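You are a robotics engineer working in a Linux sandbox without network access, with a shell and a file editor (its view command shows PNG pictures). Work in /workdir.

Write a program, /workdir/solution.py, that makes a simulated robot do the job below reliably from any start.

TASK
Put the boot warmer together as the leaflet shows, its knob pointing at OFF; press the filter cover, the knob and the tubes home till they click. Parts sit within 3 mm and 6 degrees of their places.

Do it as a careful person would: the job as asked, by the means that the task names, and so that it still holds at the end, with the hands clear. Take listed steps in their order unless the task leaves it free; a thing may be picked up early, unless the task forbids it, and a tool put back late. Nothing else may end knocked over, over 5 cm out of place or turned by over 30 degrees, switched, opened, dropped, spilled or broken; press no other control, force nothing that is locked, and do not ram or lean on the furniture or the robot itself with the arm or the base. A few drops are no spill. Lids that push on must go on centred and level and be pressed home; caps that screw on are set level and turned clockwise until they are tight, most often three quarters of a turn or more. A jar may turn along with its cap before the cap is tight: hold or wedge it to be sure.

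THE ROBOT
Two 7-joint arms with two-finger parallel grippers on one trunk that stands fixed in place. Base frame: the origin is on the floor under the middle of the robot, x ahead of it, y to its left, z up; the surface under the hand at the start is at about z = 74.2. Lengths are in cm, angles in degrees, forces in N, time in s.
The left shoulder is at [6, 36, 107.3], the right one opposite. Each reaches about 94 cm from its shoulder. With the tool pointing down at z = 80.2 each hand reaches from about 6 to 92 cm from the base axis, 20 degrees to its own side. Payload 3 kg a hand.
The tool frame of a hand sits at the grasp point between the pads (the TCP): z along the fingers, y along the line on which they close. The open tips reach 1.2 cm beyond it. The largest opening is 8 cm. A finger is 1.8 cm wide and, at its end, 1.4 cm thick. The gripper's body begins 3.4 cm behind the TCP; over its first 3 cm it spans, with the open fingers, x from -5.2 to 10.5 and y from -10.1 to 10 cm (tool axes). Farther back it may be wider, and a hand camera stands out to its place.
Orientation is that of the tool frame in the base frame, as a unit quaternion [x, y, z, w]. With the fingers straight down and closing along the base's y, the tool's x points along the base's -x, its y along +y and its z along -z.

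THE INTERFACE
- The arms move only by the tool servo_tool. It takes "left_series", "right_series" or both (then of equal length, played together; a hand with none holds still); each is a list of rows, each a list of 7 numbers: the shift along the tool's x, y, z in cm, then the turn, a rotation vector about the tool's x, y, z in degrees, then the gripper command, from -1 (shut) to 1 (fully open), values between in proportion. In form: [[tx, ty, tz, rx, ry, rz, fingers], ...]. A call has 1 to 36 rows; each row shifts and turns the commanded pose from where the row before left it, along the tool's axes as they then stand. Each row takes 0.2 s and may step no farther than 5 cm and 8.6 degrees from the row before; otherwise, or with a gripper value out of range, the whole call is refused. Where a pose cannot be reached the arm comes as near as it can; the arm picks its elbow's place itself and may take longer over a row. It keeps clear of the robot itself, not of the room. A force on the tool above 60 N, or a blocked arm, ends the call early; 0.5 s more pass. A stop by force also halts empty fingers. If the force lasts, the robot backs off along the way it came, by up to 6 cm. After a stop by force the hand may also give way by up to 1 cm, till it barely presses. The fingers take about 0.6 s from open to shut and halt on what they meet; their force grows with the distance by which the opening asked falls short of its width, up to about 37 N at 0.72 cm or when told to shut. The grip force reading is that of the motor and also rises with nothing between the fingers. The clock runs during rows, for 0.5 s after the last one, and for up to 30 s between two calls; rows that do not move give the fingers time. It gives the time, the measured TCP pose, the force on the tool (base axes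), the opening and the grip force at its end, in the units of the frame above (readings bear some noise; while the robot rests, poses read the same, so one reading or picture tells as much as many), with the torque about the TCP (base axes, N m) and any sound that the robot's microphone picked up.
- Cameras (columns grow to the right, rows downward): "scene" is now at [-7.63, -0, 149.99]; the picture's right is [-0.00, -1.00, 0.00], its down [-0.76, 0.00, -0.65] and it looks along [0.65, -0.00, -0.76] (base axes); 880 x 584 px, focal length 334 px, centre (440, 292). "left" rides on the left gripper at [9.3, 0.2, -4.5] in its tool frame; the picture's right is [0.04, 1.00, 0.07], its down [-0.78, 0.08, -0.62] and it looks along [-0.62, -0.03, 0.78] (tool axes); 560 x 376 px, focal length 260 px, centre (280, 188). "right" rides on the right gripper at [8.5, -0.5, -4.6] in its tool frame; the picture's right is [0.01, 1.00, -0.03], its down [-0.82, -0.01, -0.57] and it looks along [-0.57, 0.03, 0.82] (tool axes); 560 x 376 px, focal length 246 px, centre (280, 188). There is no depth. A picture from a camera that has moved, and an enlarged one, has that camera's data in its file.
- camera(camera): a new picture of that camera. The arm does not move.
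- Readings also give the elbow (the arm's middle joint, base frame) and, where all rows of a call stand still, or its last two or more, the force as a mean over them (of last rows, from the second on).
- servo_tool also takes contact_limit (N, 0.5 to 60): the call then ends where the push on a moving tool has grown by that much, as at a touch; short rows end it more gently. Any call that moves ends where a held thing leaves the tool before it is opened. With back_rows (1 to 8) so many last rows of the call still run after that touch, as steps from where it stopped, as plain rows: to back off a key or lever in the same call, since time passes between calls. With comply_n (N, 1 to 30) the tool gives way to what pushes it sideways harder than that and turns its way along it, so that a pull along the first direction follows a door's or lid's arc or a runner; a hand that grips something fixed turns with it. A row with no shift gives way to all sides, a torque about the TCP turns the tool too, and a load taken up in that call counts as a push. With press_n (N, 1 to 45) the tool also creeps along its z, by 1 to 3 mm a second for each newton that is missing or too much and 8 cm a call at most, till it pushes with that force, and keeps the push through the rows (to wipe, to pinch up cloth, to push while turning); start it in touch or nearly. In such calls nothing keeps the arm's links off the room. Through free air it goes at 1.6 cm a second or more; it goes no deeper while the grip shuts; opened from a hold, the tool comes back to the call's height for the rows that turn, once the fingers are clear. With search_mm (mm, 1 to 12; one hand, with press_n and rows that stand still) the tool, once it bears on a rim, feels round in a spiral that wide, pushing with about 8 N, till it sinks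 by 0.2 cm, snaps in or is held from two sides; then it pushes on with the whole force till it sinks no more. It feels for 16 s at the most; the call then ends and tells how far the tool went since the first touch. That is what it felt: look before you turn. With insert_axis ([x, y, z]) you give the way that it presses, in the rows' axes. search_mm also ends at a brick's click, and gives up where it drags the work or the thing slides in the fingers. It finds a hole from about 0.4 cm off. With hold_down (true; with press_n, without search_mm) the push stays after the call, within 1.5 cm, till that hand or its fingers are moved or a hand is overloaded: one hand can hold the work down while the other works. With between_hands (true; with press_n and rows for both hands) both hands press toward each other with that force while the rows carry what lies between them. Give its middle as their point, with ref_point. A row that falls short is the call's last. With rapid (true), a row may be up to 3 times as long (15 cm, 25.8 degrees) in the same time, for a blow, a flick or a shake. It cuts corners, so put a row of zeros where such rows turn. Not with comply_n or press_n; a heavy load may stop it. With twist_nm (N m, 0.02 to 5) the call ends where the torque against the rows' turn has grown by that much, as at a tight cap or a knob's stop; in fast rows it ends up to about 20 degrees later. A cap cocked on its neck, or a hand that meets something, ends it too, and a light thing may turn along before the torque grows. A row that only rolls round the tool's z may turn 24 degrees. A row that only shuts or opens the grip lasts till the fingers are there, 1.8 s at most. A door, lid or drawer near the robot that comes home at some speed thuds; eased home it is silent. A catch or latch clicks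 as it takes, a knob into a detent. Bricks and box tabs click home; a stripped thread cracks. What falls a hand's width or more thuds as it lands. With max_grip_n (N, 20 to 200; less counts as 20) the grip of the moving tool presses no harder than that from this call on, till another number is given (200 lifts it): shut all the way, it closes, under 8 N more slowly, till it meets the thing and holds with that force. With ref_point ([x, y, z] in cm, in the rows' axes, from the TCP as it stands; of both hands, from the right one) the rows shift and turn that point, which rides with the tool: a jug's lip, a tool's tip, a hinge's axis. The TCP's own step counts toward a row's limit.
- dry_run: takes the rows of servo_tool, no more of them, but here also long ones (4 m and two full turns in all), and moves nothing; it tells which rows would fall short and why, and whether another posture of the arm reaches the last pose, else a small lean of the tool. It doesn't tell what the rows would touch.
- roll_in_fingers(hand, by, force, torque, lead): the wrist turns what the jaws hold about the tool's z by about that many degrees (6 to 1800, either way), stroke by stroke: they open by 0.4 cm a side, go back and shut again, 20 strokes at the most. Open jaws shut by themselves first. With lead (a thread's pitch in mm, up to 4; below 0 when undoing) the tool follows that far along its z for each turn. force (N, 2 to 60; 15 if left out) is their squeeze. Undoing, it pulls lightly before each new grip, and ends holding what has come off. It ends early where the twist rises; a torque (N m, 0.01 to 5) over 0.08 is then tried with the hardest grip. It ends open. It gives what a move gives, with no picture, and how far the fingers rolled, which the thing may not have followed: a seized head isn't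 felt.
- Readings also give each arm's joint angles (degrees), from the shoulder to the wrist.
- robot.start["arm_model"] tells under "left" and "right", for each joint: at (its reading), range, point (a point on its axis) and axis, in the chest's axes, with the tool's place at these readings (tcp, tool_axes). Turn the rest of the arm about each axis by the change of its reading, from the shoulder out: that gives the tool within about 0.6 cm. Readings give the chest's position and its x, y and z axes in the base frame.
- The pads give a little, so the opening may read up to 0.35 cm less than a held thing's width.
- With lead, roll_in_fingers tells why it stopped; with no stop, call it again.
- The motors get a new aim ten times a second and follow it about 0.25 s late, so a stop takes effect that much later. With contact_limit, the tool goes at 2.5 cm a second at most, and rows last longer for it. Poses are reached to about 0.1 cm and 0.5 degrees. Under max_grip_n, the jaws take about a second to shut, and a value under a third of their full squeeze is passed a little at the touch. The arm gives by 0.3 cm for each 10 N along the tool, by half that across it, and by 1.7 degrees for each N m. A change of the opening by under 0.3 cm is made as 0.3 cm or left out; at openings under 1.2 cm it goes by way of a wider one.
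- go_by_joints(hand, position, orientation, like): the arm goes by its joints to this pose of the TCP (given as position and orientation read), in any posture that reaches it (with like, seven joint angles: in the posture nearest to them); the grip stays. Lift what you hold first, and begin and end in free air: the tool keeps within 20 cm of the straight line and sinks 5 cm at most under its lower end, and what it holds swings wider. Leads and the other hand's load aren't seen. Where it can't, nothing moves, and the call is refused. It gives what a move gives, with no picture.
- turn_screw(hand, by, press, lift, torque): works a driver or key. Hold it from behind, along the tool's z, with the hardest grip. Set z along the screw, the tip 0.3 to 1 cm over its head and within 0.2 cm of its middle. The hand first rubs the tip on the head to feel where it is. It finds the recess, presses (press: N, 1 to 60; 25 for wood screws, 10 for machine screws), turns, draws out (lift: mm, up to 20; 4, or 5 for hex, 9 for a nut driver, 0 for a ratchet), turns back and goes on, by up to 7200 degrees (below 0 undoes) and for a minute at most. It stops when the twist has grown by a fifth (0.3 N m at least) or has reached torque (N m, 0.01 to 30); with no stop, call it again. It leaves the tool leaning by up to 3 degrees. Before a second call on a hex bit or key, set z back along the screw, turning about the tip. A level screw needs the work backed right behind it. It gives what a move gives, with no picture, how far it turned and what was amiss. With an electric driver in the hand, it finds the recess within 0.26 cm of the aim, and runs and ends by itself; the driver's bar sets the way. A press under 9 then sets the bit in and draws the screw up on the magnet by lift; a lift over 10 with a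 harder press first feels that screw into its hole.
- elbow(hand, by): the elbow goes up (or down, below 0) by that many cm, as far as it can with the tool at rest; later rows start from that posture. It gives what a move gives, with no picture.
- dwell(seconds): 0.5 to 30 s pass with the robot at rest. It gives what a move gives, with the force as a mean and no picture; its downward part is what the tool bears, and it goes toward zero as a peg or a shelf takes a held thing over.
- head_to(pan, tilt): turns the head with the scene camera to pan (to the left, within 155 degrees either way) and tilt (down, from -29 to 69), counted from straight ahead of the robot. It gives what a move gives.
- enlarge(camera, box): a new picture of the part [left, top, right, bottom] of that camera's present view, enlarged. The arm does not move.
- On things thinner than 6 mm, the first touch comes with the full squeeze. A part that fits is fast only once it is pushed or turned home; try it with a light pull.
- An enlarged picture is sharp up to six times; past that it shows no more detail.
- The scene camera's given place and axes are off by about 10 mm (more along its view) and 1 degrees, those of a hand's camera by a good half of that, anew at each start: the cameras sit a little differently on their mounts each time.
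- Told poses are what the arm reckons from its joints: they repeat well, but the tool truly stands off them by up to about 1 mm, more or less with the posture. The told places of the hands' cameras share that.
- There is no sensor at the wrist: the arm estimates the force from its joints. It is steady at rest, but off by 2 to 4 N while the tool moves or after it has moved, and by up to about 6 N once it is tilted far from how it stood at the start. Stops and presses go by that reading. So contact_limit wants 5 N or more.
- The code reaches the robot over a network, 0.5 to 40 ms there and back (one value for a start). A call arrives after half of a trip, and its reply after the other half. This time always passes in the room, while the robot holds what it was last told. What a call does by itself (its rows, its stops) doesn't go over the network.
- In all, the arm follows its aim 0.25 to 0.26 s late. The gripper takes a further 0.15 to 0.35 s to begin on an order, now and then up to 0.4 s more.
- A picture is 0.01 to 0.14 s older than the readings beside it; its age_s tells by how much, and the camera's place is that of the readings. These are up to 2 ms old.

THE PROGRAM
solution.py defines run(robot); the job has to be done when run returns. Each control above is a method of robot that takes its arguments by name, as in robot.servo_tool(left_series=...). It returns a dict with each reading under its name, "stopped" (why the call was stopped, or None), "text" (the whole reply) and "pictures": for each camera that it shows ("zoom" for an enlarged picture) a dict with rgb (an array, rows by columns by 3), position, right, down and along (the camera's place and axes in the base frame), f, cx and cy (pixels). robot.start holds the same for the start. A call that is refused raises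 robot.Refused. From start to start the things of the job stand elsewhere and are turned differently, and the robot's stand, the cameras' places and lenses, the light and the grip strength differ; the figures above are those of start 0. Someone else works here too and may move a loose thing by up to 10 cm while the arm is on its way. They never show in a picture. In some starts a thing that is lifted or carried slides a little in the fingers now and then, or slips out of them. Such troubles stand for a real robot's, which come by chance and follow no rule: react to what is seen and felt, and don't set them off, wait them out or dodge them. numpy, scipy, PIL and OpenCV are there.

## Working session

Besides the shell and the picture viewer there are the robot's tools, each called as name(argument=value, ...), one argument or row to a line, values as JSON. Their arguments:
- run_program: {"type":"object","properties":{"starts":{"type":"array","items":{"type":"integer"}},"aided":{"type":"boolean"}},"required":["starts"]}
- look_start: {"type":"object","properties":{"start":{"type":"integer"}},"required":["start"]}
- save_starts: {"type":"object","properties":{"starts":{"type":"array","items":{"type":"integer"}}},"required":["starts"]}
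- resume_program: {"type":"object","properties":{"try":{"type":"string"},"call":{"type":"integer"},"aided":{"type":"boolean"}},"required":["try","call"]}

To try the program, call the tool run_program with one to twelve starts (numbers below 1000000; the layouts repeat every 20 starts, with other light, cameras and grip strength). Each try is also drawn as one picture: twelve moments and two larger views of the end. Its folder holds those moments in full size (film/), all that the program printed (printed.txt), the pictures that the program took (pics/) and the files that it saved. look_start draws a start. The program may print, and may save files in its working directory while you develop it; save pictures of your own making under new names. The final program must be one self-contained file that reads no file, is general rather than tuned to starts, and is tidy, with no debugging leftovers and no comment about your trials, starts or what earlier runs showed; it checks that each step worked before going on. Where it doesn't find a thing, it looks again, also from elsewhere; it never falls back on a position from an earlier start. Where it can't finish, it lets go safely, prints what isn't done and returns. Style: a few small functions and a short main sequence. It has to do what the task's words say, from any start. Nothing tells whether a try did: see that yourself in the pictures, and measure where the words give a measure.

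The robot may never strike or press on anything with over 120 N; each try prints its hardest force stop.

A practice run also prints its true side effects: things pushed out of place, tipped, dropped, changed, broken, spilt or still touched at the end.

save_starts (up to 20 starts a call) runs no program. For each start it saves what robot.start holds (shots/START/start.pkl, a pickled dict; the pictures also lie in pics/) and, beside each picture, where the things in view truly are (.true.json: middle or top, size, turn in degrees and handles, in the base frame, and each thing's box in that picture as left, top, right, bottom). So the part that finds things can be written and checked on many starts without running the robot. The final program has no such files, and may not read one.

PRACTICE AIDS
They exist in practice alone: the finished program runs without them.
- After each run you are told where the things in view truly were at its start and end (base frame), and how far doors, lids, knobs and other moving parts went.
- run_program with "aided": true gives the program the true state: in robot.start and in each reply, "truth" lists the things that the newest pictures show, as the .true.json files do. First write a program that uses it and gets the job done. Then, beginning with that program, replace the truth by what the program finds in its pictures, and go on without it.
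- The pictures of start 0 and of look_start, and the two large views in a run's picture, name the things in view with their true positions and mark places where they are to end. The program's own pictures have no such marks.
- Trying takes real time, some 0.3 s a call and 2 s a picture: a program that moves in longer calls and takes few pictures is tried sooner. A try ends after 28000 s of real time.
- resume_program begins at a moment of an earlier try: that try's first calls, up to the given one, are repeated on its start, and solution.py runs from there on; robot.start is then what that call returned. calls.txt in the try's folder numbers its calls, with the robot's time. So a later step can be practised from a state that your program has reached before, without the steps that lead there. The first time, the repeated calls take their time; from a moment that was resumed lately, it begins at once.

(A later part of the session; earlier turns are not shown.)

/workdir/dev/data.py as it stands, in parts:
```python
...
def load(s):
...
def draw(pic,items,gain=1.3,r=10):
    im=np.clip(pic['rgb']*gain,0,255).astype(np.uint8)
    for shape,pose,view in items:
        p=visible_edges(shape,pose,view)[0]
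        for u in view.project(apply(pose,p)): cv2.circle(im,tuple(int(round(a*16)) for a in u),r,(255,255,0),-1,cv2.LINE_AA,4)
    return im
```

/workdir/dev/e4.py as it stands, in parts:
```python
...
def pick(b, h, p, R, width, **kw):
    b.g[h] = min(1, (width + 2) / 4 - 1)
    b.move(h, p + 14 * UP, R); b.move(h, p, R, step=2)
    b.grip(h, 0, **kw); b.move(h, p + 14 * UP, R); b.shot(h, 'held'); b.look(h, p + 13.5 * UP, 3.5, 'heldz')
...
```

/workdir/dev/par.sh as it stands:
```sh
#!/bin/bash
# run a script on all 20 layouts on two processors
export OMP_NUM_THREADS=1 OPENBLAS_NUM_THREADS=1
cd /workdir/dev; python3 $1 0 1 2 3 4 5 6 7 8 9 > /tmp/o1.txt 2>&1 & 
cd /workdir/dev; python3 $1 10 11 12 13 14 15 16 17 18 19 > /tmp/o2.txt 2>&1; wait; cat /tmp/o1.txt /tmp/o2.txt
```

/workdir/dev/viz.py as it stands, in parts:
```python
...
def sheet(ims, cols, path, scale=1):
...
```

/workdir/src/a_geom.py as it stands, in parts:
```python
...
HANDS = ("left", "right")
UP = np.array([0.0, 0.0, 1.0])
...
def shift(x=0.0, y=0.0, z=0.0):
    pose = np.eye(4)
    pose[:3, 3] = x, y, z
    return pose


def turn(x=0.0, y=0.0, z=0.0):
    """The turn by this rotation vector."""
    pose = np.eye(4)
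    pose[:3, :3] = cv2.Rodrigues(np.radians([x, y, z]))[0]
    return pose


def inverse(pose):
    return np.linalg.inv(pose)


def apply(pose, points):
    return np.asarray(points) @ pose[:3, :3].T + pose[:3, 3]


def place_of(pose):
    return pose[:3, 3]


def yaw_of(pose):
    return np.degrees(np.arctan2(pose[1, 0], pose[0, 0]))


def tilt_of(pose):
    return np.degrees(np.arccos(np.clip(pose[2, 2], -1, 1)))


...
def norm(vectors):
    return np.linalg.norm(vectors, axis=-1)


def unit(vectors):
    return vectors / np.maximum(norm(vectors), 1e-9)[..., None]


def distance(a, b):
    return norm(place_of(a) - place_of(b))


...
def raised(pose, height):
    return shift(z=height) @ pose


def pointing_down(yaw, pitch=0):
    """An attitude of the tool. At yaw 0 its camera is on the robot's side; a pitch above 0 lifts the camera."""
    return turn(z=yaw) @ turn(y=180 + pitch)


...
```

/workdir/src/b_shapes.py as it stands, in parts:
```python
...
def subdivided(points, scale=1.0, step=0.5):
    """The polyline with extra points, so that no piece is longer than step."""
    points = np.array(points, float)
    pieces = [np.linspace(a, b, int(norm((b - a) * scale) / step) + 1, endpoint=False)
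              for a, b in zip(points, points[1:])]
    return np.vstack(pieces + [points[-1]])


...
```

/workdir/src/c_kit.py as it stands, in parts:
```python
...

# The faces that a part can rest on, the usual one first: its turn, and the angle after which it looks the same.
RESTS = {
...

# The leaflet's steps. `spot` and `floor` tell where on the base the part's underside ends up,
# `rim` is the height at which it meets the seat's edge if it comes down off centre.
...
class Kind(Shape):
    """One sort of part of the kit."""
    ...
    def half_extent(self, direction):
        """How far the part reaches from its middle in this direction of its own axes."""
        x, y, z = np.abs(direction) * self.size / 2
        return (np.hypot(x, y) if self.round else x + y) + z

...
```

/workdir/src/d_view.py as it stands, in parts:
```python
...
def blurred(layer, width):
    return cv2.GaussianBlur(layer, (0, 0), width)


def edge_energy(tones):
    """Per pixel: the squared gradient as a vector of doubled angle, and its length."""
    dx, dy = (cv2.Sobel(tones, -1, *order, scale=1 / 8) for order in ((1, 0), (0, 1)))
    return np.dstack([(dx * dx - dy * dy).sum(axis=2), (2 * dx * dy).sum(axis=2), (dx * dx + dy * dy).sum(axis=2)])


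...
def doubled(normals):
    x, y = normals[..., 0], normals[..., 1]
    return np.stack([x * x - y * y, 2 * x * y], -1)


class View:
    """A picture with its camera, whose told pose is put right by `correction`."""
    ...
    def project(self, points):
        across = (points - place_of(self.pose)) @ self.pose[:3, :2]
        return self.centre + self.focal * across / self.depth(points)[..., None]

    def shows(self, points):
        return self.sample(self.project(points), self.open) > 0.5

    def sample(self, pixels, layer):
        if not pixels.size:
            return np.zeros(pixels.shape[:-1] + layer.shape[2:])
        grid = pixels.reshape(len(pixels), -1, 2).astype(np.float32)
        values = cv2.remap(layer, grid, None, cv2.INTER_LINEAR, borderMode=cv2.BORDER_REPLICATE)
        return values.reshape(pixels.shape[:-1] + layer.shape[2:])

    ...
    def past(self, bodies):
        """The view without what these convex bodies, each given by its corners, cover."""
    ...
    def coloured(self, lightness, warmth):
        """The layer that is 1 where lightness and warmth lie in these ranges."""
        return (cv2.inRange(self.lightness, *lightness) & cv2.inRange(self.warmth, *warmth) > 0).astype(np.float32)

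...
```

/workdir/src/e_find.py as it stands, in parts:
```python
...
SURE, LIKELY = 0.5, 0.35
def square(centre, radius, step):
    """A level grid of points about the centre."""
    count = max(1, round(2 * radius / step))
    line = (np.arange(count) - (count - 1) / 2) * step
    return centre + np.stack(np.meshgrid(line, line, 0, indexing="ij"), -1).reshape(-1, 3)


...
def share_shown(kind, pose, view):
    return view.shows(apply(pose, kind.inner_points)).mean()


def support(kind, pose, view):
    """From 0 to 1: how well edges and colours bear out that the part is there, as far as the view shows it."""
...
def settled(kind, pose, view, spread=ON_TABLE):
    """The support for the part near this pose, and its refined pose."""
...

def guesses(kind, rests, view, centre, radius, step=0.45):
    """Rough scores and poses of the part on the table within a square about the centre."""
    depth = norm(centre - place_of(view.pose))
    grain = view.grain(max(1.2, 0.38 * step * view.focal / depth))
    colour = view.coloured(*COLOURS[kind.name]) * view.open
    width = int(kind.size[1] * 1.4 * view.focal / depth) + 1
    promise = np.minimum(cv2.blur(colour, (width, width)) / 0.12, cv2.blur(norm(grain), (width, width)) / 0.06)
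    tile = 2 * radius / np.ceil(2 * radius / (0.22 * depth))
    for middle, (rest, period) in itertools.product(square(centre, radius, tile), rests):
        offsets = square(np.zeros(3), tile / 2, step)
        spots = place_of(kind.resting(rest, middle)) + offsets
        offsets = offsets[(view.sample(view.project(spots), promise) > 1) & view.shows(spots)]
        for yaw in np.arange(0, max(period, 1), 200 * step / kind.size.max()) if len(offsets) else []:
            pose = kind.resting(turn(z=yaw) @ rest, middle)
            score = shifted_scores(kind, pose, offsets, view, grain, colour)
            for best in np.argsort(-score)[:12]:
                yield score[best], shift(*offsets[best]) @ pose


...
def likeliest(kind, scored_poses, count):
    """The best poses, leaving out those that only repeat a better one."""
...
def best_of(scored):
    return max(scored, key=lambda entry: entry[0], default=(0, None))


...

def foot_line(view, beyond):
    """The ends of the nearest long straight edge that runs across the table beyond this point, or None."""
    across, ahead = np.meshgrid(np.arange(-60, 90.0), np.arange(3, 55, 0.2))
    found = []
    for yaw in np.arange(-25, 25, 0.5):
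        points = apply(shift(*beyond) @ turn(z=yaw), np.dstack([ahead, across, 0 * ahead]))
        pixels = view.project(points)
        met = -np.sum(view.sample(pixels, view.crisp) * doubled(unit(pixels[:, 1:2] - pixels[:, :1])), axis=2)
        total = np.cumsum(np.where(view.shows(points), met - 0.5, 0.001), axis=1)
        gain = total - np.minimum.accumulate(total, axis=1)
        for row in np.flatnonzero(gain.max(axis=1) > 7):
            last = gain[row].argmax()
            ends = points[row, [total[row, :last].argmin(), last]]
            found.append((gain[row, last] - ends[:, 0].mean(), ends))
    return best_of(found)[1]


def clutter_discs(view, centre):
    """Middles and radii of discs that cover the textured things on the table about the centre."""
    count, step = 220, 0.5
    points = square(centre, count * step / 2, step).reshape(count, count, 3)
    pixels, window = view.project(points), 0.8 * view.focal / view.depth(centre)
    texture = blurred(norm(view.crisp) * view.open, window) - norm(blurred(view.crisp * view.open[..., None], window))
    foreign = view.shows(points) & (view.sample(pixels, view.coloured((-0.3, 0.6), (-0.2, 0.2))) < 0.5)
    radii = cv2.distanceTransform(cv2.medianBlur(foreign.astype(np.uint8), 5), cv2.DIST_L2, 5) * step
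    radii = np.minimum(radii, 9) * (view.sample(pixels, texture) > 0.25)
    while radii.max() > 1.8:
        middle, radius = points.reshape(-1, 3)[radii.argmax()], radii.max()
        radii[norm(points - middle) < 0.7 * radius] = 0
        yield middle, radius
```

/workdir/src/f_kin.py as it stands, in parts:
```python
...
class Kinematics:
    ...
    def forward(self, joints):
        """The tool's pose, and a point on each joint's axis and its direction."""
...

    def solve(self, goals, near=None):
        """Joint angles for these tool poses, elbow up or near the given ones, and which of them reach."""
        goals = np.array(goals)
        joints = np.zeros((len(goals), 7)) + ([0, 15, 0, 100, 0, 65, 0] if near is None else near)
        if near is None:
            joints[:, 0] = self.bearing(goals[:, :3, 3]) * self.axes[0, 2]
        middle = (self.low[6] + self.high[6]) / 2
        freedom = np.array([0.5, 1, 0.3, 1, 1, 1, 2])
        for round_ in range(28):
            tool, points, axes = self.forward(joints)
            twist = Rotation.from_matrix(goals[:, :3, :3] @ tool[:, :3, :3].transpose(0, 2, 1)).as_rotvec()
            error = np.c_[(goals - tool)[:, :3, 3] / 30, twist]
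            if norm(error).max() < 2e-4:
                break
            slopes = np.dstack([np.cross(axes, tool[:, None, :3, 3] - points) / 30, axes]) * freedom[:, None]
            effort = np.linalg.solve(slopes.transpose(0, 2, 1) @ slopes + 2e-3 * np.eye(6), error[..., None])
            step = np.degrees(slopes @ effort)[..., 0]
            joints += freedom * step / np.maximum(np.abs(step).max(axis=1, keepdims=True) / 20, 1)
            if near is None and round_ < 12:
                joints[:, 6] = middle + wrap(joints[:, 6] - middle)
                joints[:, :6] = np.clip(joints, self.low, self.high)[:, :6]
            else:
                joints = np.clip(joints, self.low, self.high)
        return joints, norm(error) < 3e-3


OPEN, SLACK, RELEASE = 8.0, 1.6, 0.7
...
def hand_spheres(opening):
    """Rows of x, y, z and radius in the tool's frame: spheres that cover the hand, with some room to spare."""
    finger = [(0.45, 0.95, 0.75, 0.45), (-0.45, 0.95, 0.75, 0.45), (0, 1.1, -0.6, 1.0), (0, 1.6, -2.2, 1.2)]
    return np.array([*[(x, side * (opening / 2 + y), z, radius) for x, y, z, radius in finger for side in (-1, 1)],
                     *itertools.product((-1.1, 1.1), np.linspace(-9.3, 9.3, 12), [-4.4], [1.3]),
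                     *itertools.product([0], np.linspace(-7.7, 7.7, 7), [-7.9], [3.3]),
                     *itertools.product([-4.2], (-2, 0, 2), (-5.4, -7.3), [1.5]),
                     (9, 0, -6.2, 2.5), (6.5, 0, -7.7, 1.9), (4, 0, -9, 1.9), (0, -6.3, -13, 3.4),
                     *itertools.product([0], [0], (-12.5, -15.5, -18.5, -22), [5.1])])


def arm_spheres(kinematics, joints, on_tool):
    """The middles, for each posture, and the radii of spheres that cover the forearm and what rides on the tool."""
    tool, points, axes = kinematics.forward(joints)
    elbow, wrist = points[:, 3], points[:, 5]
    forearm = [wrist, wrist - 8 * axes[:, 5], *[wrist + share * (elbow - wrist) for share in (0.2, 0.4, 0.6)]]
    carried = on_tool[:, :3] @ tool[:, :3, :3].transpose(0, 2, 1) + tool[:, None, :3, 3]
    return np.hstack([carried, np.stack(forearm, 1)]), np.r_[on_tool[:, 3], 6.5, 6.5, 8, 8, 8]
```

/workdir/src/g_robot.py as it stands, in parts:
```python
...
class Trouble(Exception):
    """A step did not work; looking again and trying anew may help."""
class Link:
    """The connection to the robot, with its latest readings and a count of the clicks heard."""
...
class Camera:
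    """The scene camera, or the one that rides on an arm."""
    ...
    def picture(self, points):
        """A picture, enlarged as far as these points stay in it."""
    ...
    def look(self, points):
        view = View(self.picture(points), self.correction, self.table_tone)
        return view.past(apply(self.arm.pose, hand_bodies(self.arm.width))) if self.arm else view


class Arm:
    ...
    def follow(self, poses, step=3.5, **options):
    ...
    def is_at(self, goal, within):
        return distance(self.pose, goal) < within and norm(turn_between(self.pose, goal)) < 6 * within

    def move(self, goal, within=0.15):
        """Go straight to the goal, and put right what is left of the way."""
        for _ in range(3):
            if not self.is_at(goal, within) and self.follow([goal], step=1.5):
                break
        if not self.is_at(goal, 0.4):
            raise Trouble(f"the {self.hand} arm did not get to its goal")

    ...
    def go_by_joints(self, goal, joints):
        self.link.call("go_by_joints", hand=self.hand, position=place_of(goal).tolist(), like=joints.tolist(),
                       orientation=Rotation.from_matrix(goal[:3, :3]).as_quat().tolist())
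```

View /tmp/a.png

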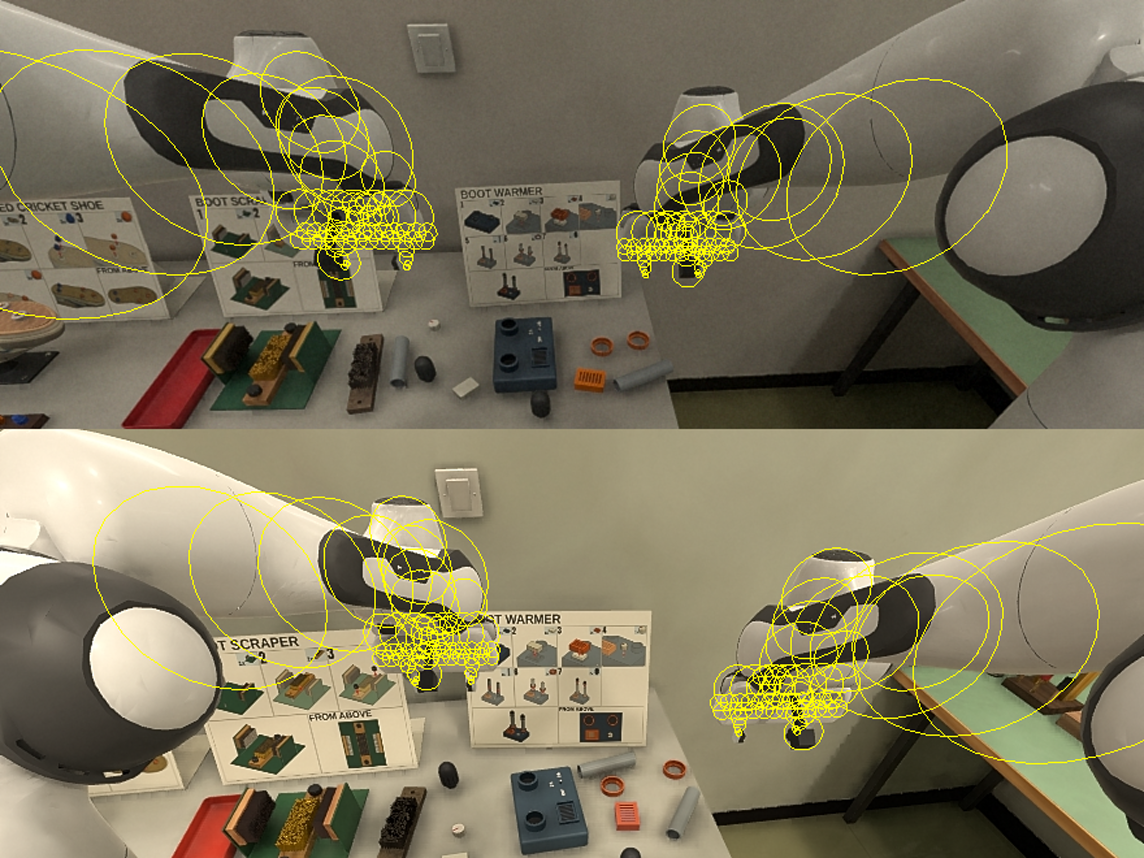

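```bash
cd /workdir && python3 - <<'E'
p='src/f_kin.py'; s=open(p).read()
s=s.replace("(4, 0, -9, 1.9), (0, -6.3, -13, 3.4),","(4, 0, -9, 1.9), (0, -6.3, -13, 3.3), (0, 6.3, -13, 3.3),")
s=s.replace('''    elbow, wrist = points[:, 3], points[:, 5]
    forearm = [wrist, wrist - 8 * axes[:, 5],''','''    elbow, wrist, inward = points[:, 3], points[:, 5], axes[:, 5] * -np.sign(kinematics.shoulder[1])
    forearm = [wrist, wrist + 8 * inward,''')
open(p,'w').write(s)
E
cat > src/h_bench.py <<'E'
# ---------------------------------------------------------------- what stands on the table

class Body(namedtuple("Body", "pose half round")):
    """A box or an upright cylinder to keep clear of."""

    def gaps(self, points):
        local = np.abs((points - place_of(self.pose)) @ self.pose[:3, :3])
        if self.round:
            local[..., 0], local[..., 1] = np.hypot(local[..., 0], local[..., 1]), -np.inf
        return norm(np.maximum(local - self.half, 0)) + np.minimum((local - self.half).max(axis=-1), 0)

    @property
    def corners(self):
        return apply(self.pose, list(itertools.product(*[(-half, half) for half in self.half])))


class Thing:
    """The base or a part, with its pose and, once it is fitted, its seat."""

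    def __init__(self, kind, pose):
        self.kind, self.pose, self.seat = kind, pose, None

    @property
    def body(self):
        return Body(self.pose, self.kind.size / 2, self.kind.round)

    @property
    def corners(self):
        return apply(self.pose, self.kind.corners)


class Bench:
    """The robot's arms and cameras, and all that is known of the table."""

    def __init__(self, robot):
        self.link = Link(robot)
        self.arms = [Arm(self.link, hand) for hand in HANDS]
        self.scene = Camera(self.link, "scene")
        self.kinds, self.base, self.parts = {}, None, []
        self.leaflets, self.clutter, self.footing = [], [], []

    def set_base(self, pose, scale):
        self.kinds = {name: Kind(name, scale) for name in SOLIDS}
        self.base, self.parts = Thing(self.kinds["base"], pose), []

    def move_base(self, pose):
        for thing in self.fitted:
            thing.pose = pose @ inverse(self.base.pose) @ thing.pose
        self.base.pose = pose

    def on_base(self, spot, height):
        return self.base.pose @ shift(*np.r_[spot, height] * self.base.kind.scale - self.base.kind.middle)

    def seat_pose(self, seat):
        return self.on_base(seat.spot, seat.floor) @ shift(*self.kinds[seat.name].middle)

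    @property
    def centre(self):
        """The point of the table under the base."""
        return place_of(self.on_base((0, 0), 0))

    @property
    def fitted(self):
        return [part for part in self.parts if part.seat]

    def loose(self, *names):
        return [part for part in self.parts if not part.seat and (part.kind.name in names or not names)]

    def open_seats(self):
        return [seat for seat in SEATS if all(part.seat != seat for part in self.parts)]

    def missing(self, name):
        held = [arm.load for arm in self.arms if arm.load]
        return sum(seat.name == name for seat in SEATS) - sum(part.kind.name == name for part in self.parts + held)

    def bodies(self, *left_out):
        """All that stands on the table."""
        scale = self.base.kind.scale
        base = [Body(self.on_base((0, 0), DECK / 2), np.r_[self.base.kind.size[:2], DECK * scale] / 2, False),
                *[Body(self.on_base(socket, DECK), np.array([2.08, 2.08, SOCKET_TOP - DECK]) * scale, True)
                  for socket in SOCKETS]]
        return base + self.leaflets + self.clutter + [part.body for part in self.parts if part not in left_out]

    def obstacles(self, *left_out):
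        return [Body(shift(*self.centre - 5 * UP), np.array([200, 200, 5]), False)] + self.bodies(*left_out)

    def has_footing(self, point):
        """Whether the point lies among places where things have stood, and so on the table."""
        hull = cv2.convexHull(np.float32(self.footing)[:, :2].copy())
        return cv2.pointPolygonTest(hull, tuple(map(float, point[:2])), False) >= 0

    def unhidden(self, view, pose, *left_out):
        """The view without the things that stand in front of this pose."""
        eye = place_of(view.pose)
        things = self.parts + [self.base] * bool(self.base.body.gaps(place_of(pose) * [1, 1, 0] + UP * self.centre) > 0.1)
        return view.past(thing.corners for thing in things if thing not in left_out
                         and norm((place_of(thing.pose) - eye)[:2]) < norm((place_of(pose) - eye)[:2]) - 0.5)


def least_gaps(bodies, points):
    """For each point, how far it is from the nearest of these bodies."""
    middle = points.reshape(-1, 3).mean(axis=0)
    reach = norm(points - middle).max() + 12
    return np.min([np.full(points.shape[:-1], 12.0)] + [body.gaps(points) for body in bodies if body.gaps(middle) < reach], axis=0)


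E
cat > src/i_plan.py <<'E'
# ---------------------------------------------------------------- planning

HOVER = 6.5
Station = namedtuple("Station", "cost arm tool joints")


def clearances(arm, obstacles, joints, on_tool):
    middles, radii = arm_spheres(arm.kinematics, joints, on_tool)
    return least_gaps(obstacles, middles) - radii


def stations(arm, obstacles, tools, opening, ways=(HOVER * UP,)):
    """For each tool pose: what it costs the arm to work there and along these ways from there, and its posture."""
    _, first, back = np.unique(np.round(tools, 2).reshape(-1, 16) + 0.0, axis=0, return_index=True, return_inverse=True)
    goals = np.array(tools)[first]
    joints, reached = arm.kinematics.solve(goals)
    for way in ways:
        reached &= arm.kinematics.solve(shift(*way) @ goals, joints)[1]
    middles, radii = arm_spheres(arm.kinematics, joints, hand_spheres(opening))
    offsets = np.vstack([subdivided([0 * way, way], step=2.5) for way in ways])
    gaps = np.min([least_gaps(obstacles, middles + offset) for offset in offsets], axis=0) - radii
    cost = (8 * (1 + goals[:, 2, 2]) + 0.3 * np.sum(np.maximum(1.5 - gaps, 0) ** 2, axis=1)
            + arm.kinematics.strain(joints) + np.where(reached & (gaps.min(axis=1) > 0.1), 0, np.inf))
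    return [Station(cost[k], arm, tool, joints[k]) for tool, k in zip(tools, back.ravel())]


def workable(options):
    return sorted((option for option in options if option.cost < np.inf), key=lambda option: option.cost)


def cheapest(options):
    return next(iter(workable(options)), None)


def grasps(part):
    """The tool poses that can take the part, under the width that it has between the fingers."""
    kind, axes = part.kind, part.pose[:3, :3]
    upright = abs(axes[2, 2]) > 0.7
    heading = yaw_of(part.pose if upright else part.pose @ turn(y=90))
    height = kind.half_extent(axes[2])
    lowest = -height + ((FRAME_TOP - DECK) * kind.scale + 0.1 if kind.name == "felt" and upright else 0.4)
    found = {}
    for yaw, pitch in itertools.product(range(0, 360, 15 if kind.round and upright else 90), (-30, -15, 0, 15, 30, 45)):
        tool = pointing_down(heading + yaw, pitch)
        ahead = unit(tool[:3, 0] * [1, 1, 0])
        width, length = (2 * kind.half_extent(axis @ axes) for axis in (tool[:3, 1], ahead))
        level = max(height - 2.2, lowest + np.abs(tool[2, :3]) @ [0.9, 0, 1.2]) if upright else max(height - 2.8, 0.1)
        to_end = length / 2 - 2.2
        offsets = [0] if upright or length < 6.4 else [-np.sign(pitch) * to_end] if abs(pitch) > 15 else [-to_end, 0, to_end]
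        if width < OPEN - 1:
            found.setdefault(round(width, 1), []).extend(
                shift(*place_of(part.pose) + level * UP + offset * ahead) @ tool for offset in offsets)
    return found


def picks(bench, part, *left_out):
    """The part's widths, each with the stations from which one arm can take it across that width."""
    options = [(width, workable(stations(arm, bench.obstacles(part, *left_out), tools, min(width + SLACK, OPEN))))
               for width, tools in grasps(part).items() for arm in bench.arms]
    return [(width, found) for width, found in options if found]


def placings(arm, obstacles, holds, width, goals):
    """For each way to hold a part, the best station that brings it to one of the goals, or None."""
    tools = np.array(goals) @ inverse(np.array(holds))[:, None]
    owners, columns = np.nonzero(tools[..., 2, 2] < 0.1)
    found = stations(arm, obstacles, tools[owners, columns], width + RELEASE) if len(owners) else []
    return [cheapest(found[k] for k in np.flatnonzero(owners == owner)) for owner in range(len(holds))]


Transfer = namedtuple("Transfer", "cost part width pick goals")


def transfer(bench, part, goals, obstacles):
    """The best way to bring the part to one of these goals, with these obstacles there, or None."""
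    options = []
    for width, found in picks(bench, part):
        ends = placings(found[0].arm, obstacles, [inverse(pick.tool) @ part.pose for pick in found], width, goals)
        options += [Transfer(pick.cost + end.cost, part, width, pick, goals) for pick, end in zip(found, ends) if end]
    return cheapest(options)


def route(arm, obstacles, joints):
    """The postures along the lowest way to these joint angles that keeps clear of the obstacles."""
    on_tool = hand_spheres(arm.width)
    if arm.load:
        on_tool = np.vstack([on_tool, np.insert(apply(arm.hold, arm.load.kind.inner_points), 3, 0.5, axis=1)])
    lifted = []
    for end in (arm.joints, joints):
        pose = arm.kinematics.forward(end)[0]
        back = unit((arm.kinematics.shoulder - place_of(pose)) * [1, 1, 0])
        lifts = [shift(*up * UP + inward * back) @ pose for up, inward in ((6, 0), (13, 0), (22, 0), (14, 9), (28, 14))]
        lifted.append([end, *arm.kinematics.solve(lifts, end)[0]])
    options = []
    for i, j in sorted(itertools.product(range(6), repeat=2), key=sum):
        path = subdivided([arm.joints, lifted[0][i], lifted[1][j], joints], [2, 2, 1.5, 1.5, 1, 1, 1], 6)
        gaps = clearances(arm, obstacles, path, on_tool).min(axis=1)
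        gone = np.cumsum(np.r_[0, norm(np.diff(path, axis=0))])
        wanted = np.minimum(np.minimum(gaps[0] + 0.05 * gone, gaps[-1] + 0.05 * (gone[-1] - gone)) - 0.3, 3)
        options.append(((gaps - wanted).min(), path))
        if options[-1][0] > 0:
            break
    return best_of(options)[1]


def travel(station, obstacles, height=0):
    """Bring the arm to the station, or to this height above it."""
    arm, goal = station.arm, raised(station.tool, height)
    joints = arm.kinematics.solve([goal], station.joints)[0][0]
    path = route(arm, obstacles, joints)
    if arm.follow([*arm.kinematics.forward(path[1:-1])[0], goal]):
        raise Trouble(f"the {arm.hand} arm was stopped on its way")
    wrists = arm.kinematics.forward(np.array([arm.joints, joints]))[1][:, 5]
    if not arm.is_at(goal, 3) or norm(wrists[0] - wrists[1]) > 2:
        arm.go_by_joints(goal, joints)
    arm.move(goal, 0.3)


def park(arm, obstacles):
    """Take the arm up and aside, out of the scene camera's view."""
    side = np.sign(arm.kinematics.shoulder[1])
    goal = shift(*arm.kinematics.shoulder + [30, 16 * side, 7]) @ pointing_down(20 * side)
    if not arm.is_at(goal, 1):
        travel(Station(0, arm, goal, arm.kinematics.solve([goal])[0][0]), obstacles)


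def viewpoints(arm, obstacles, point, ranges, asides=(0,)):
    """The stations from which the arm's camera has the point at these ranges, so far aside in its picture."""
    tools = []
    for yaw, pitch, away, aside in itertools.product(range(0, 360, 30), (-25, 0, 35), ranges, asides):
        sight = apply(arm.camera.mount, away * unit(np.array([aside, -0.1, 1])))
        tools.append(shift(*point) @ pointing_down(yaw, pitch) @ shift(*-sight))
    return workable(stations(arm, obstacles, tools, OPEN, ways=(-2 * UP,)))


E
cat > src/j_survey.py <<'E'
# ---------------------------------------------------------------- looking round

WORK_RADIUS = 45


def ball(centre, radius):
    return centre + radius * unit(np.array(list(itertools.product((-1, 0, 1), repeat=3))))


def overview(bench, centre):
    return bench.scene.look(square(centre + [0, 5, 0], WORK_RADIUS, 5))


def see_leaflets(bench, view):
    """Note the leaflets as boards that lean back from their foot lines."""
    bench.leaflets = []
    for _ in range(2):
        ends = foot_line(view.past(thing.corners for thing in [bench.base] + bench.parts + bench.leaflets), bench.centre)
        if ends is not None:
            x, y, _ = ends[1] - ends[0]
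            foot = shift(*ends.mean(axis=0)) @ turn(z=np.degrees(np.arctan2(-x, y)))
            half = np.array([12, max(np.hypot(x, y) / 2 + 1, 20), 15.5])
            bench.leaflets.append(Body(foot @ turn(y=18) @ shift(half[0], 0, half[2]), half, False))


def see_clutter(bench, view):
    view = view.past(thing.corners for thing in [bench.base] + bench.parts + bench.leaflets)
    bench.clutter = [Body(shift(*middle), np.array([radius, radius, 2 + radius]), True)
                     for middle, radius in clutter_discs(view, bench.centre)]


def freedom(bench, part):
    """How the part's pose may differ from the one known."""
    return ON_TABLE if abs(part.corners[:, 2].min() - bench.centre[2]) < 0.3 else ADRIFT


def still_there(bench, part, view):
    view = bench.unhidden(view, part.pose, part)
    if share_shown(part.kind, part.pose, view) < 0.4:
        return True
    score, part.pose = settled(part.kind, part.pose, view, freedom(bench, part))
    return score > SURE


def has_room(bench, kind, pose):
    points = apply(pose, kind.inner_points)
    return least_gaps([body for body in bench.bodies() if not any(body is other for other in bench.clutter)], points).min() > -0.5


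def candidates(bench, kind, rests, view, centre, radius):
    open_view = view.past(thing.corners for thing in bench.leaflets)
    for pose in likeliest(kind, guesses(kind, rests, open_view, centre, radius), 8):
        score, pose = settled(kind, pose, bench.unhidden(view, pose))
        if score > LIKELY and has_room(bench, kind, pose):
            yield score, Thing(kind, pose)


def add_parts(bench, camera, view, centre, radius):
    """Search the view for the parts that are not accounted for, and check each find in a closer picture."""
    found = [entry for name, kind in bench.kinds.items() if bench.missing(name) > 0
             for entry in candidates(bench, kind, RESTS[name], view, centre, radius)]
    for score, part in sorted(found, key=lambda entry: -entry[0] * likelihood(entry[1])):
        shown = share_shown(part.kind, part.pose, bench.unhidden(view, part.pose))
        if bench.missing(part.kind.name) > 0 and has_room(bench, part.kind, part.pose):
            if score * likelihood(part) * min(1, shown / 0.6) > SURE:
                bench.parts.append(part)


def likelihood(part):
    return 1.0 if part.kind.name == "tube" or tilt_of(part.pose) < 10 else 0.8


E
cat > dev/sim.py <<'E'
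from data import *
class Fake:
    class Refused(Exception): pass
    def __init__(s,n): s.start=pickle.load(open(f'/workdir/shots/{n}/start.pkl','rb'))
    def camera(s,camera): return dict(text='',pictures=s.start['pictures'])
def bench_of(s):
    L,P,scale,z,T=load(s); p,sc,cor,ts=pickle.load(open(f'/tmp/cal{s}.pkl','rb'))
    b=Bench(Fake(s)); b.set_base(p,sc)
    pic=[e for e in L if e['name']=='wide'][0]['pic']
    return b,pic,View(pic,cor['scene'],ts),[(n,q@shift(*Kind(n,scale).middle)) for n,q in P if n!='base']
def show(b,pic,v):
    im=draw(pic,[(t.kind,t.pose,v) for t in b.parts],r=6)
    for w in b.leaflets: cv2.polylines(im,[v.project(w.corners[[0,1,3,2]]).astype(np.int32)],True,(255,0,0),2)
    for c in b.clutter:
        t=np.linspace(0,6.3,20); cv2.polylines(im,[v.project(apply(c.pose,np.c_[np.cos(t),np.sin(t),0*t]*c.half[0])).astype(np.int32)],True,(0,255,255),1)
    return im
E
cat > dev/t5.py <<'E'
from sim import *
for s in map(int,sys.argv[1:]):
    b,pic,v,tr=bench_of(s); t0=time.time()
    see_leaflets(b,v); t1=time.time(); add_parts(b,None,v,b.centre,WORK_RADIUS); t2=time.time(); see_leaflets(b,v); see_clutter(b,v)
    ok=lambda p,n,t: n==p.kind.name and distance(p.pose,t)<1.2 and abs(p.pose[2,2]-t[2,2])<.1
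    print(s,'miss',[n for n,t in tr if not any(ok(p,n,t) for p in b.parts)],'false',[p.kind.name for p in b.parts if not any(ok(p,n,t) for n,t in tr)],' '.join(f"{p.kind.name[:2]}{support(p.kind,p.pose,b.unhidden(v,p.pose,p))*100:.0f}" for p in b.parts),len(b.clutter),round(t1-t0),round(t2-t1),flush=True)
    cv2.imwrite(f'/tmp/s{s}.png',show(b,pic,v)); pickle.dump(([(p.kind.name,p.pose) for p in b.parts],[tuple(x) for x in b.leaflets],[tuple(x) for x in b.clutter]),open(f'/tmp/w{s}.pkl','wb'))
E
python3 - <<'E'
p='/workdir/src/f_kin.py'; s=open(p).read()
s=s.replace('''    def solve(self''','''    def strain(self, joints):
        """A cost that grows as joints near the ends of their ranges."""
        return 3 * np.sum(((2 * joints - self.low - self.high) / (self.high - self.low)) ** 6, axis=-1)

    def solve(self''')
open(p,'w').write(s)
E
dev/par.sh t5.py; cd dev; python3 -c "
from viz import *
sheet([cv2.imread(f'/tmp/s{s}.png') for s in range(20)],4,'/tmp/a.png',.55)"
```

```text
0 miss ['knob'] false ['knob'] co92 cu91 cu91 no85 no85 tu78 fe73 tu71 kn65 37 1 6
1 miss [] false [] no96 cu94 cu93 co89 no85 tu84 tu84 kn81 fe77 12 1 6
2 miss [] false [] cu94 no93 cu90 no88 tu76 co74 kn73 fe68 tu62 10 1 6
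3 miss [] false [] no97 cu95 co93 cu90 no86 kn80 tu74 fe73 tu72 13 1 6
4 miss ['felt'] false [] cu95 co94 cu93 no87 no84 tu81 kn80 tu68 22 1 5
5 miss ['knob'] false ['knob'] no95 cu93 co92 cu91 no86 fe80 tu77 kn83 tu54 34 1 9
6 miss ['tube'] false [] cu93 cu92 no91 co89 no88 kn77 fe76 tu66 5 1 7
7 miss ['knob'] false ['knob'] cu93 no89 no84 cu94 tu77 co75 fe72 tu71 kn78 74 1 6
8 miss ['knob', 'tube'] false ['knob'] co95 cu94 cu92 no88 no81 tu78 fe74 kn78 9 1 7
9 miss ['knob'] false ['knob'] no96 cu93 co93 cu93 no85 fe83 tu72 kn75 tu55 9 1 6
10 miss [] false [] cu94 co94 no94 cu93 no87 fe87 kn84 tu81 tu69 19 1 8
11 miss [] false [] cu94 cu93 co92 no90 no87 kn80 tu79 tu77 fe68 19 1 7
12 miss ['cover', 'knob', 'tube'] false ['cover', 'tube', 'knob'] cu93 cu93 no86 no85 tu72 fe72 co84 tu67 kn73 33 1 8
13 miss ['knob'] false ['knob'] co94 cu93 cu91 no86 fe82 no80 tu78 tu66 kn79 28 1 8
14 miss ['knob', 'tube', 'tube'] false ['tube', 'knob', 'tube'] cu92 cu92 co92 no90 no87 fe71 tu69 kn77 tu52 17 1 7
15 miss ['knob'] false [] co96 cu95 no94 cu93 no91 tu76 fe74 tu69 30 1 8
16 miss ['knob'] false ['knob'] cu95 cu95 no91 no87 fe82 tu81 co73 tu66 kn75 14 1 6
17 miss [] false [] no96 cu94 cu94 no94 kn80 fe79 co77 tu70 tu70 18 1 7
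18 miss [] false [] cu94 co92 no91 cu90 no87 fe81 kn81 tu75 tu73 24 1 8
19 miss ['knob'] false ['knob'] cu93 no89 cu87 no86 fe84 co82 tu73 tu70 kn76 16 1 6
```

View /tmp/a.png

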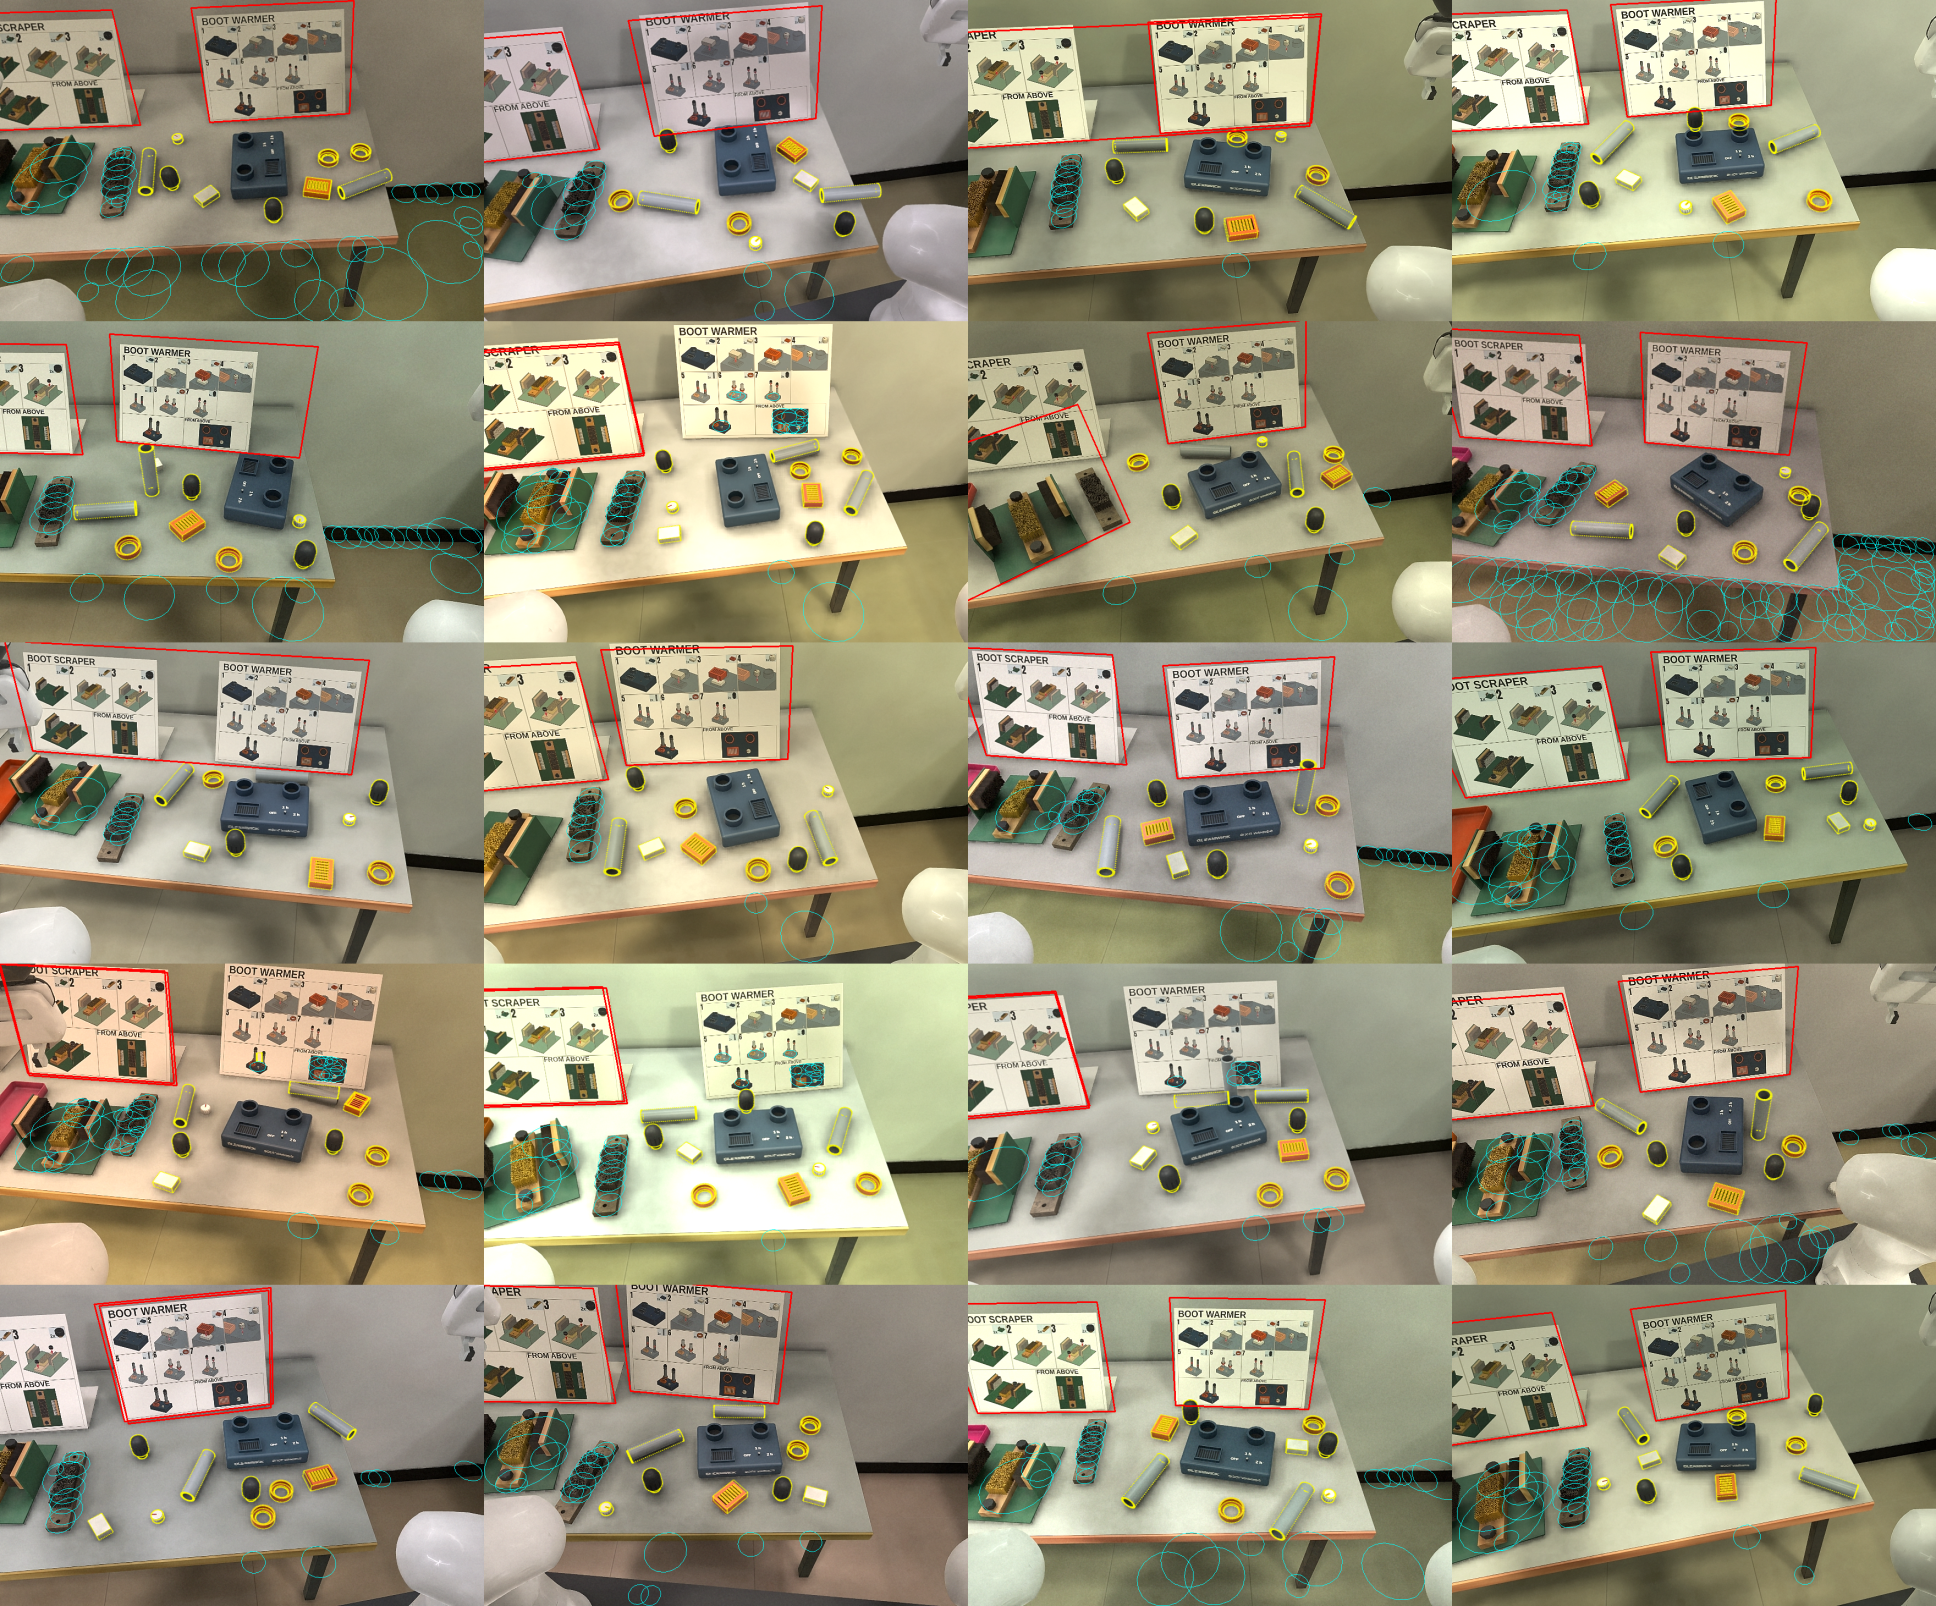

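```bash
cd /workdir && python3 - <<'E'
p='src/e_find.py'; s=open(p).read()
s=s.replace('''def guesses(kind, rests, view, centre, radius, step=0.45):
    """Rough scores and poses of the part on the table within a square about the centre."""''','''def guesses(kind, rests, view, centre, radius, bodies=(), step=0.45):
    """Rough scores and poses of the part within a level square about the centre, outside these bodies."""''')
s=s.replace("> 1) & view.shows(spots)]","> 1) & view.shows(spots) & (least_gaps(bodies, spots) > 0.5)]")
a=s.index("def foot_line")
s=s[:a]+'''def foot_line(view, beyond):
    """The ends of the nearest long edge of paper that runs across the table beyond this point, or None."""
    across, ahead = np.meshgrid(np.arange(-60, 90.0), np.arange(7, 55, 0.2))
    paper = cv2.dilate(view.coloured((-0.2, 1.5), (-0.2, 0.3)), np.ones((12, 1)), anchor=(0, 11))
    edges = view.crisp * np.roll(paper, 4, axis=0)[..., None]
    found = []
    for yaw in np.arange(-20, 20, 0.5):
        points = apply(shift(*beyond) @ turn(z=yaw), np.dstack([ahead, across, 0 * ahead]))
        pixels = view.project(points)
        met = -np.sum(view.sample(pixels, edges) * doubled(unit(pixels[:, 1:2] - pixels[:, :1])), axis=2)
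        total = np.cumsum(np.where(view.shows(points), np.maximum(met, 0) - 0.5, 0.001), axis=1)
        gain = total - np.minimum.accumulate(total, axis=1)
        for row in np.flatnonzero(gain.max(axis=1) > 9):
            last = gain[row].argmax()
            ends = points[row, [total[row, :last].argmin(), last]]
            found.append((gain[row, last] - ends[:, 0].mean(), ends))
    return best_of(found)[1]


def clutter_discs(view, centre):
    """Middles and radii of discs that cover the rough things on the table about the centre."""
    count, step = 220, 0.5
    points = square(centre, count * step / 2, step).reshape(count, count, 3)
    pixels = view.project(points)
    energy = blurred(edge_energy(view.colours), 1.5)
    roughness = cv2.medianBlur((4 * np.sqrt(np.abs(energy[..., 2] - norm(energy[..., :2])))).astype(np.uint8), 15)
    rough = np.float32(roughness > 2.5 * np.median(roughness) + 2)
    foreign = view.shows(points) & (view.sample(pixels, view.coloured((-0.3, 0.6), (-0.2, 0.2))) < 0.5)
    radii = cv2.distanceTransform(cv2.medianBlur(foreign.astype(np.uint8), 5), cv2.DIST_L2, 5) * step
    radii = np.minimum(radii, 9) * view.sample(pixels, rough).round()
    while radii.max() > 1.8:
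        middle, radius = points.reshape(-1, 3)[radii.argmax()], radii.max()
        radii[norm(points - middle) < 0.8 * radius] = 0
        yield middle, radius


'''
open(p,'w').write(s)
p='src/j_survey.py'; s=open(p).read()
s=s.replace('''    for _ in range(2):
        ends = foot_line(view.past(thing.corners for thing in [bench.base] + bench.parts + bench.leaflets), bench.centre)
        if ends is not None:
            x, y, _ = ends[1] - ends[0]
            foot = shift(*ends.mean(axis=0)) @ turn(z=np.degrees(np.arctan2(-x, y)))
            half = np.array([12, max(np.hypot(x, y) / 2 + 1, 20), 15.5])
            bench.leaflets.append(Body(foot @ turn(y=18) @ shift(half[0], 0, half[2]), half, False))
''','''    view = view.past(thing.corners for thing in [bench.base] + bench.parts)
    while len(bench.leaflets) < 3 and (ends := foot_line(view, bench.centre)) is not None:
        x, y, _ = ends[1] - ends[0]
        foot = shift(*ends.mean(axis=0)) @ turn(z=np.degrees(np.arctan2(-x, y)))
        half = np.array([12, max(np.hypot(x, y) / 2 + 1, 20), 15.5])
        bench.leaflets.append(Body(foot @ turn(y=18) @ shift(half[0], 0, half[2]), half, False))
        view = view.past([bench.leaflets[-1]._replace(half=half + 2).corners])
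''')
a=s.index("def has_room")
s=s[:a]+'''def finds(bench, kind, rests, view, centre, radius):
    """Scores and poses of such parts, resting like this, at the places that nothing else takes up."""
    for pose in likeliest(kind, guesses(kind, rests, view, centre, radius, bench.bodies()), 8):
        clear_view = bench.unhidden(view, pose)
        score, pose = settled(kind, pose, clear_view)
        yield score * min(1, share_shown(kind, pose, clear_view) / 0.7), Thing(kind, pose)


def add_parts(bench, view, centre, radius):
    """Search the view for the parts that are not accounted for, first as they usually rest."""
    for usual in (True, False):
        found = [entry for name, kind in bench.kinds.items() if bench.missing(name) > 0
                 for entry in finds(bench, kind, (RESTS if usual else ODD_RESTS)[name], view, centre, radius)]
        for score, part in sorted(found, key=lambda entry: -entry[0]):
            overlap = -least_gaps(bench.bodies(), apply(part.pose, part.kind.inner_points)).min()
            if score > SURE and overlap < 0.5 and bench.missing(part.kind.name) > 0:
                bench.parts.append(part)


'''
open(p,'w').write(s)
p='src/c_kit.py'; s=open(p).read()
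a=s.index("# The faces that"); b=s.index("# The leaflet's steps")
s=s[:a]+'''# How a part usually rests, and how else it may: its turn, and the yaw after which it looks the same.
RESTS = {"base": [(turn(), 360)], "felt": [(turn(), 180)], "cover": [(turn(), 180)], "knob": [(turn(), 0)],
         "tube": [(turn(x=90), 180), (turn(), 0)], "cup": [(turn(), 0)], "nozzle": [(turn(), 0)]}
ODD_RESTS = {"felt": [(turn(x=90), 180), (turn(y=90), 180)],
             "cover": [(turn(x=90), 360), (turn(y=90), 360), (turn(x=180), 180)],
             "knob": [(turn(x=90), 360), (turn(x=180), 0)], "tube": [],
             "cup": [(turn(x=90), 360), (turn(x=180), 0)], "nozzle": [(turn(x=90), 360)]}

'''+s[b:]
open(p,'w').write(s)
p='src/h_bench.py'; s=open(p).read()
s=s.replace("return base + self.leaflets + self.clutter + [","return base + self.leaflets + [").replace('''"""All that stands on the table."""''','''"""The things on the table whose shape is known."""''')
s=s.replace('''        return [Body(shift(*self.centre - 5 * UP), np.array([200, 200, 5]), False)] + self.bodies(*left_out)''','''        table = Body(shift(*self.centre - 5 * UP), np.array([200, 200, 5]), False)
        return [table, *self.clutter, *self.bodies(*left_out)]''')
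open(p,'w').write(s)
E
sed -i 's/add_parts(b,None,/add_parts(b,/' dev/t5.py; dev/par.sh t5.py; cd dev; python3 -c "
from viz import *
sheet([cv2.imread(f'/tmp/s{s}.png') for s in range(20)],4,'/tmp/a.png',.42)"
```

```text
0 miss [] false [] co92 cu91 cu91 no85 no85 tu78 fe73 tu71 kn68 6 1 3
1 miss [] false [] no96 cu94 cu93 co89 no85 tu84 tu84 kn81 fe77 8 1 4
2 miss [] false [] cu94 no93 no88 tu76 co74 kn73 fe68 tu62 cu90 7 1 3
3 miss [] false [] no97 cu95 co93 no86 kn80 tu74 cu90 fe73 tu72 12 1 3
4 miss ['felt'] false ['felt'] cu95 co94 cu93 no87 no84 tu81 kn80 tu68 fe0 4 1 3
5 miss [] false [] no95 cu93 co92 cu91 no86 kn82 fe80 tu77 tu54 16 1 4
6 miss ['tube'] false ['tube'] cu93 cu92 no91 co89 no88 kn77 fe76 tu66 tu59 13 1 3
7 miss ['knob'] false ['knob'] cu93 no89 no84 cu94 tu77 co75 fe72 tu71 kn78 6 1 4
8 miss [] false [] co95 cu94 cu92 no88 no81 tu78 kn75 fe74 tu65 11 1 3
9 miss ['tube'] false ['tube'] no96 cu93 co93 cu93 no85 fe83 tu72 kn71 tu71 10 1 4
10 miss [] false [] cu94 co94 no94 cu93 no87 fe87 kn84 tu80 tu69 6 1 4
11 miss [] false [] cu94 cu93 co92 no90 no87 kn80 tu79 tu77 fe68 17 1 4
12 miss ['tube'] false ['tube'] cu93 cu93 no86 no85 tu72 fe72 kn71 tu67 co65 15 1 4
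13 miss [] false [] co94 cu93 cu91 no86 fe82 no80 tu78 kn78 tu66 14 1 4
14 miss ['knob'] false ['knob'] cu92 cu92 co92 no90 no87 tu77 fe71 tu63 kn77 6 1 4
15 miss ['knob'] false [] co96 cu95 no94 cu93 no91 tu76 fe74 tu69 9 1 5
16 miss [] false [] cu95 cu95 no91 no87 fe82 tu81 kn79 co73 tu66 7 1 3
17 miss [] false [] no96 cu94 cu94 no94 kn80 fe79 co77 tu70 tu70 10 1 4
18 miss [] false [] cu94 co92 no91 cu90 no87 fe81 kn81 tu75 tu73 6 1 4
19 miss [] false [] cu93 no89 no86 fe84 co82 kn79 tu73 tu70 cu87 14 1 3
```

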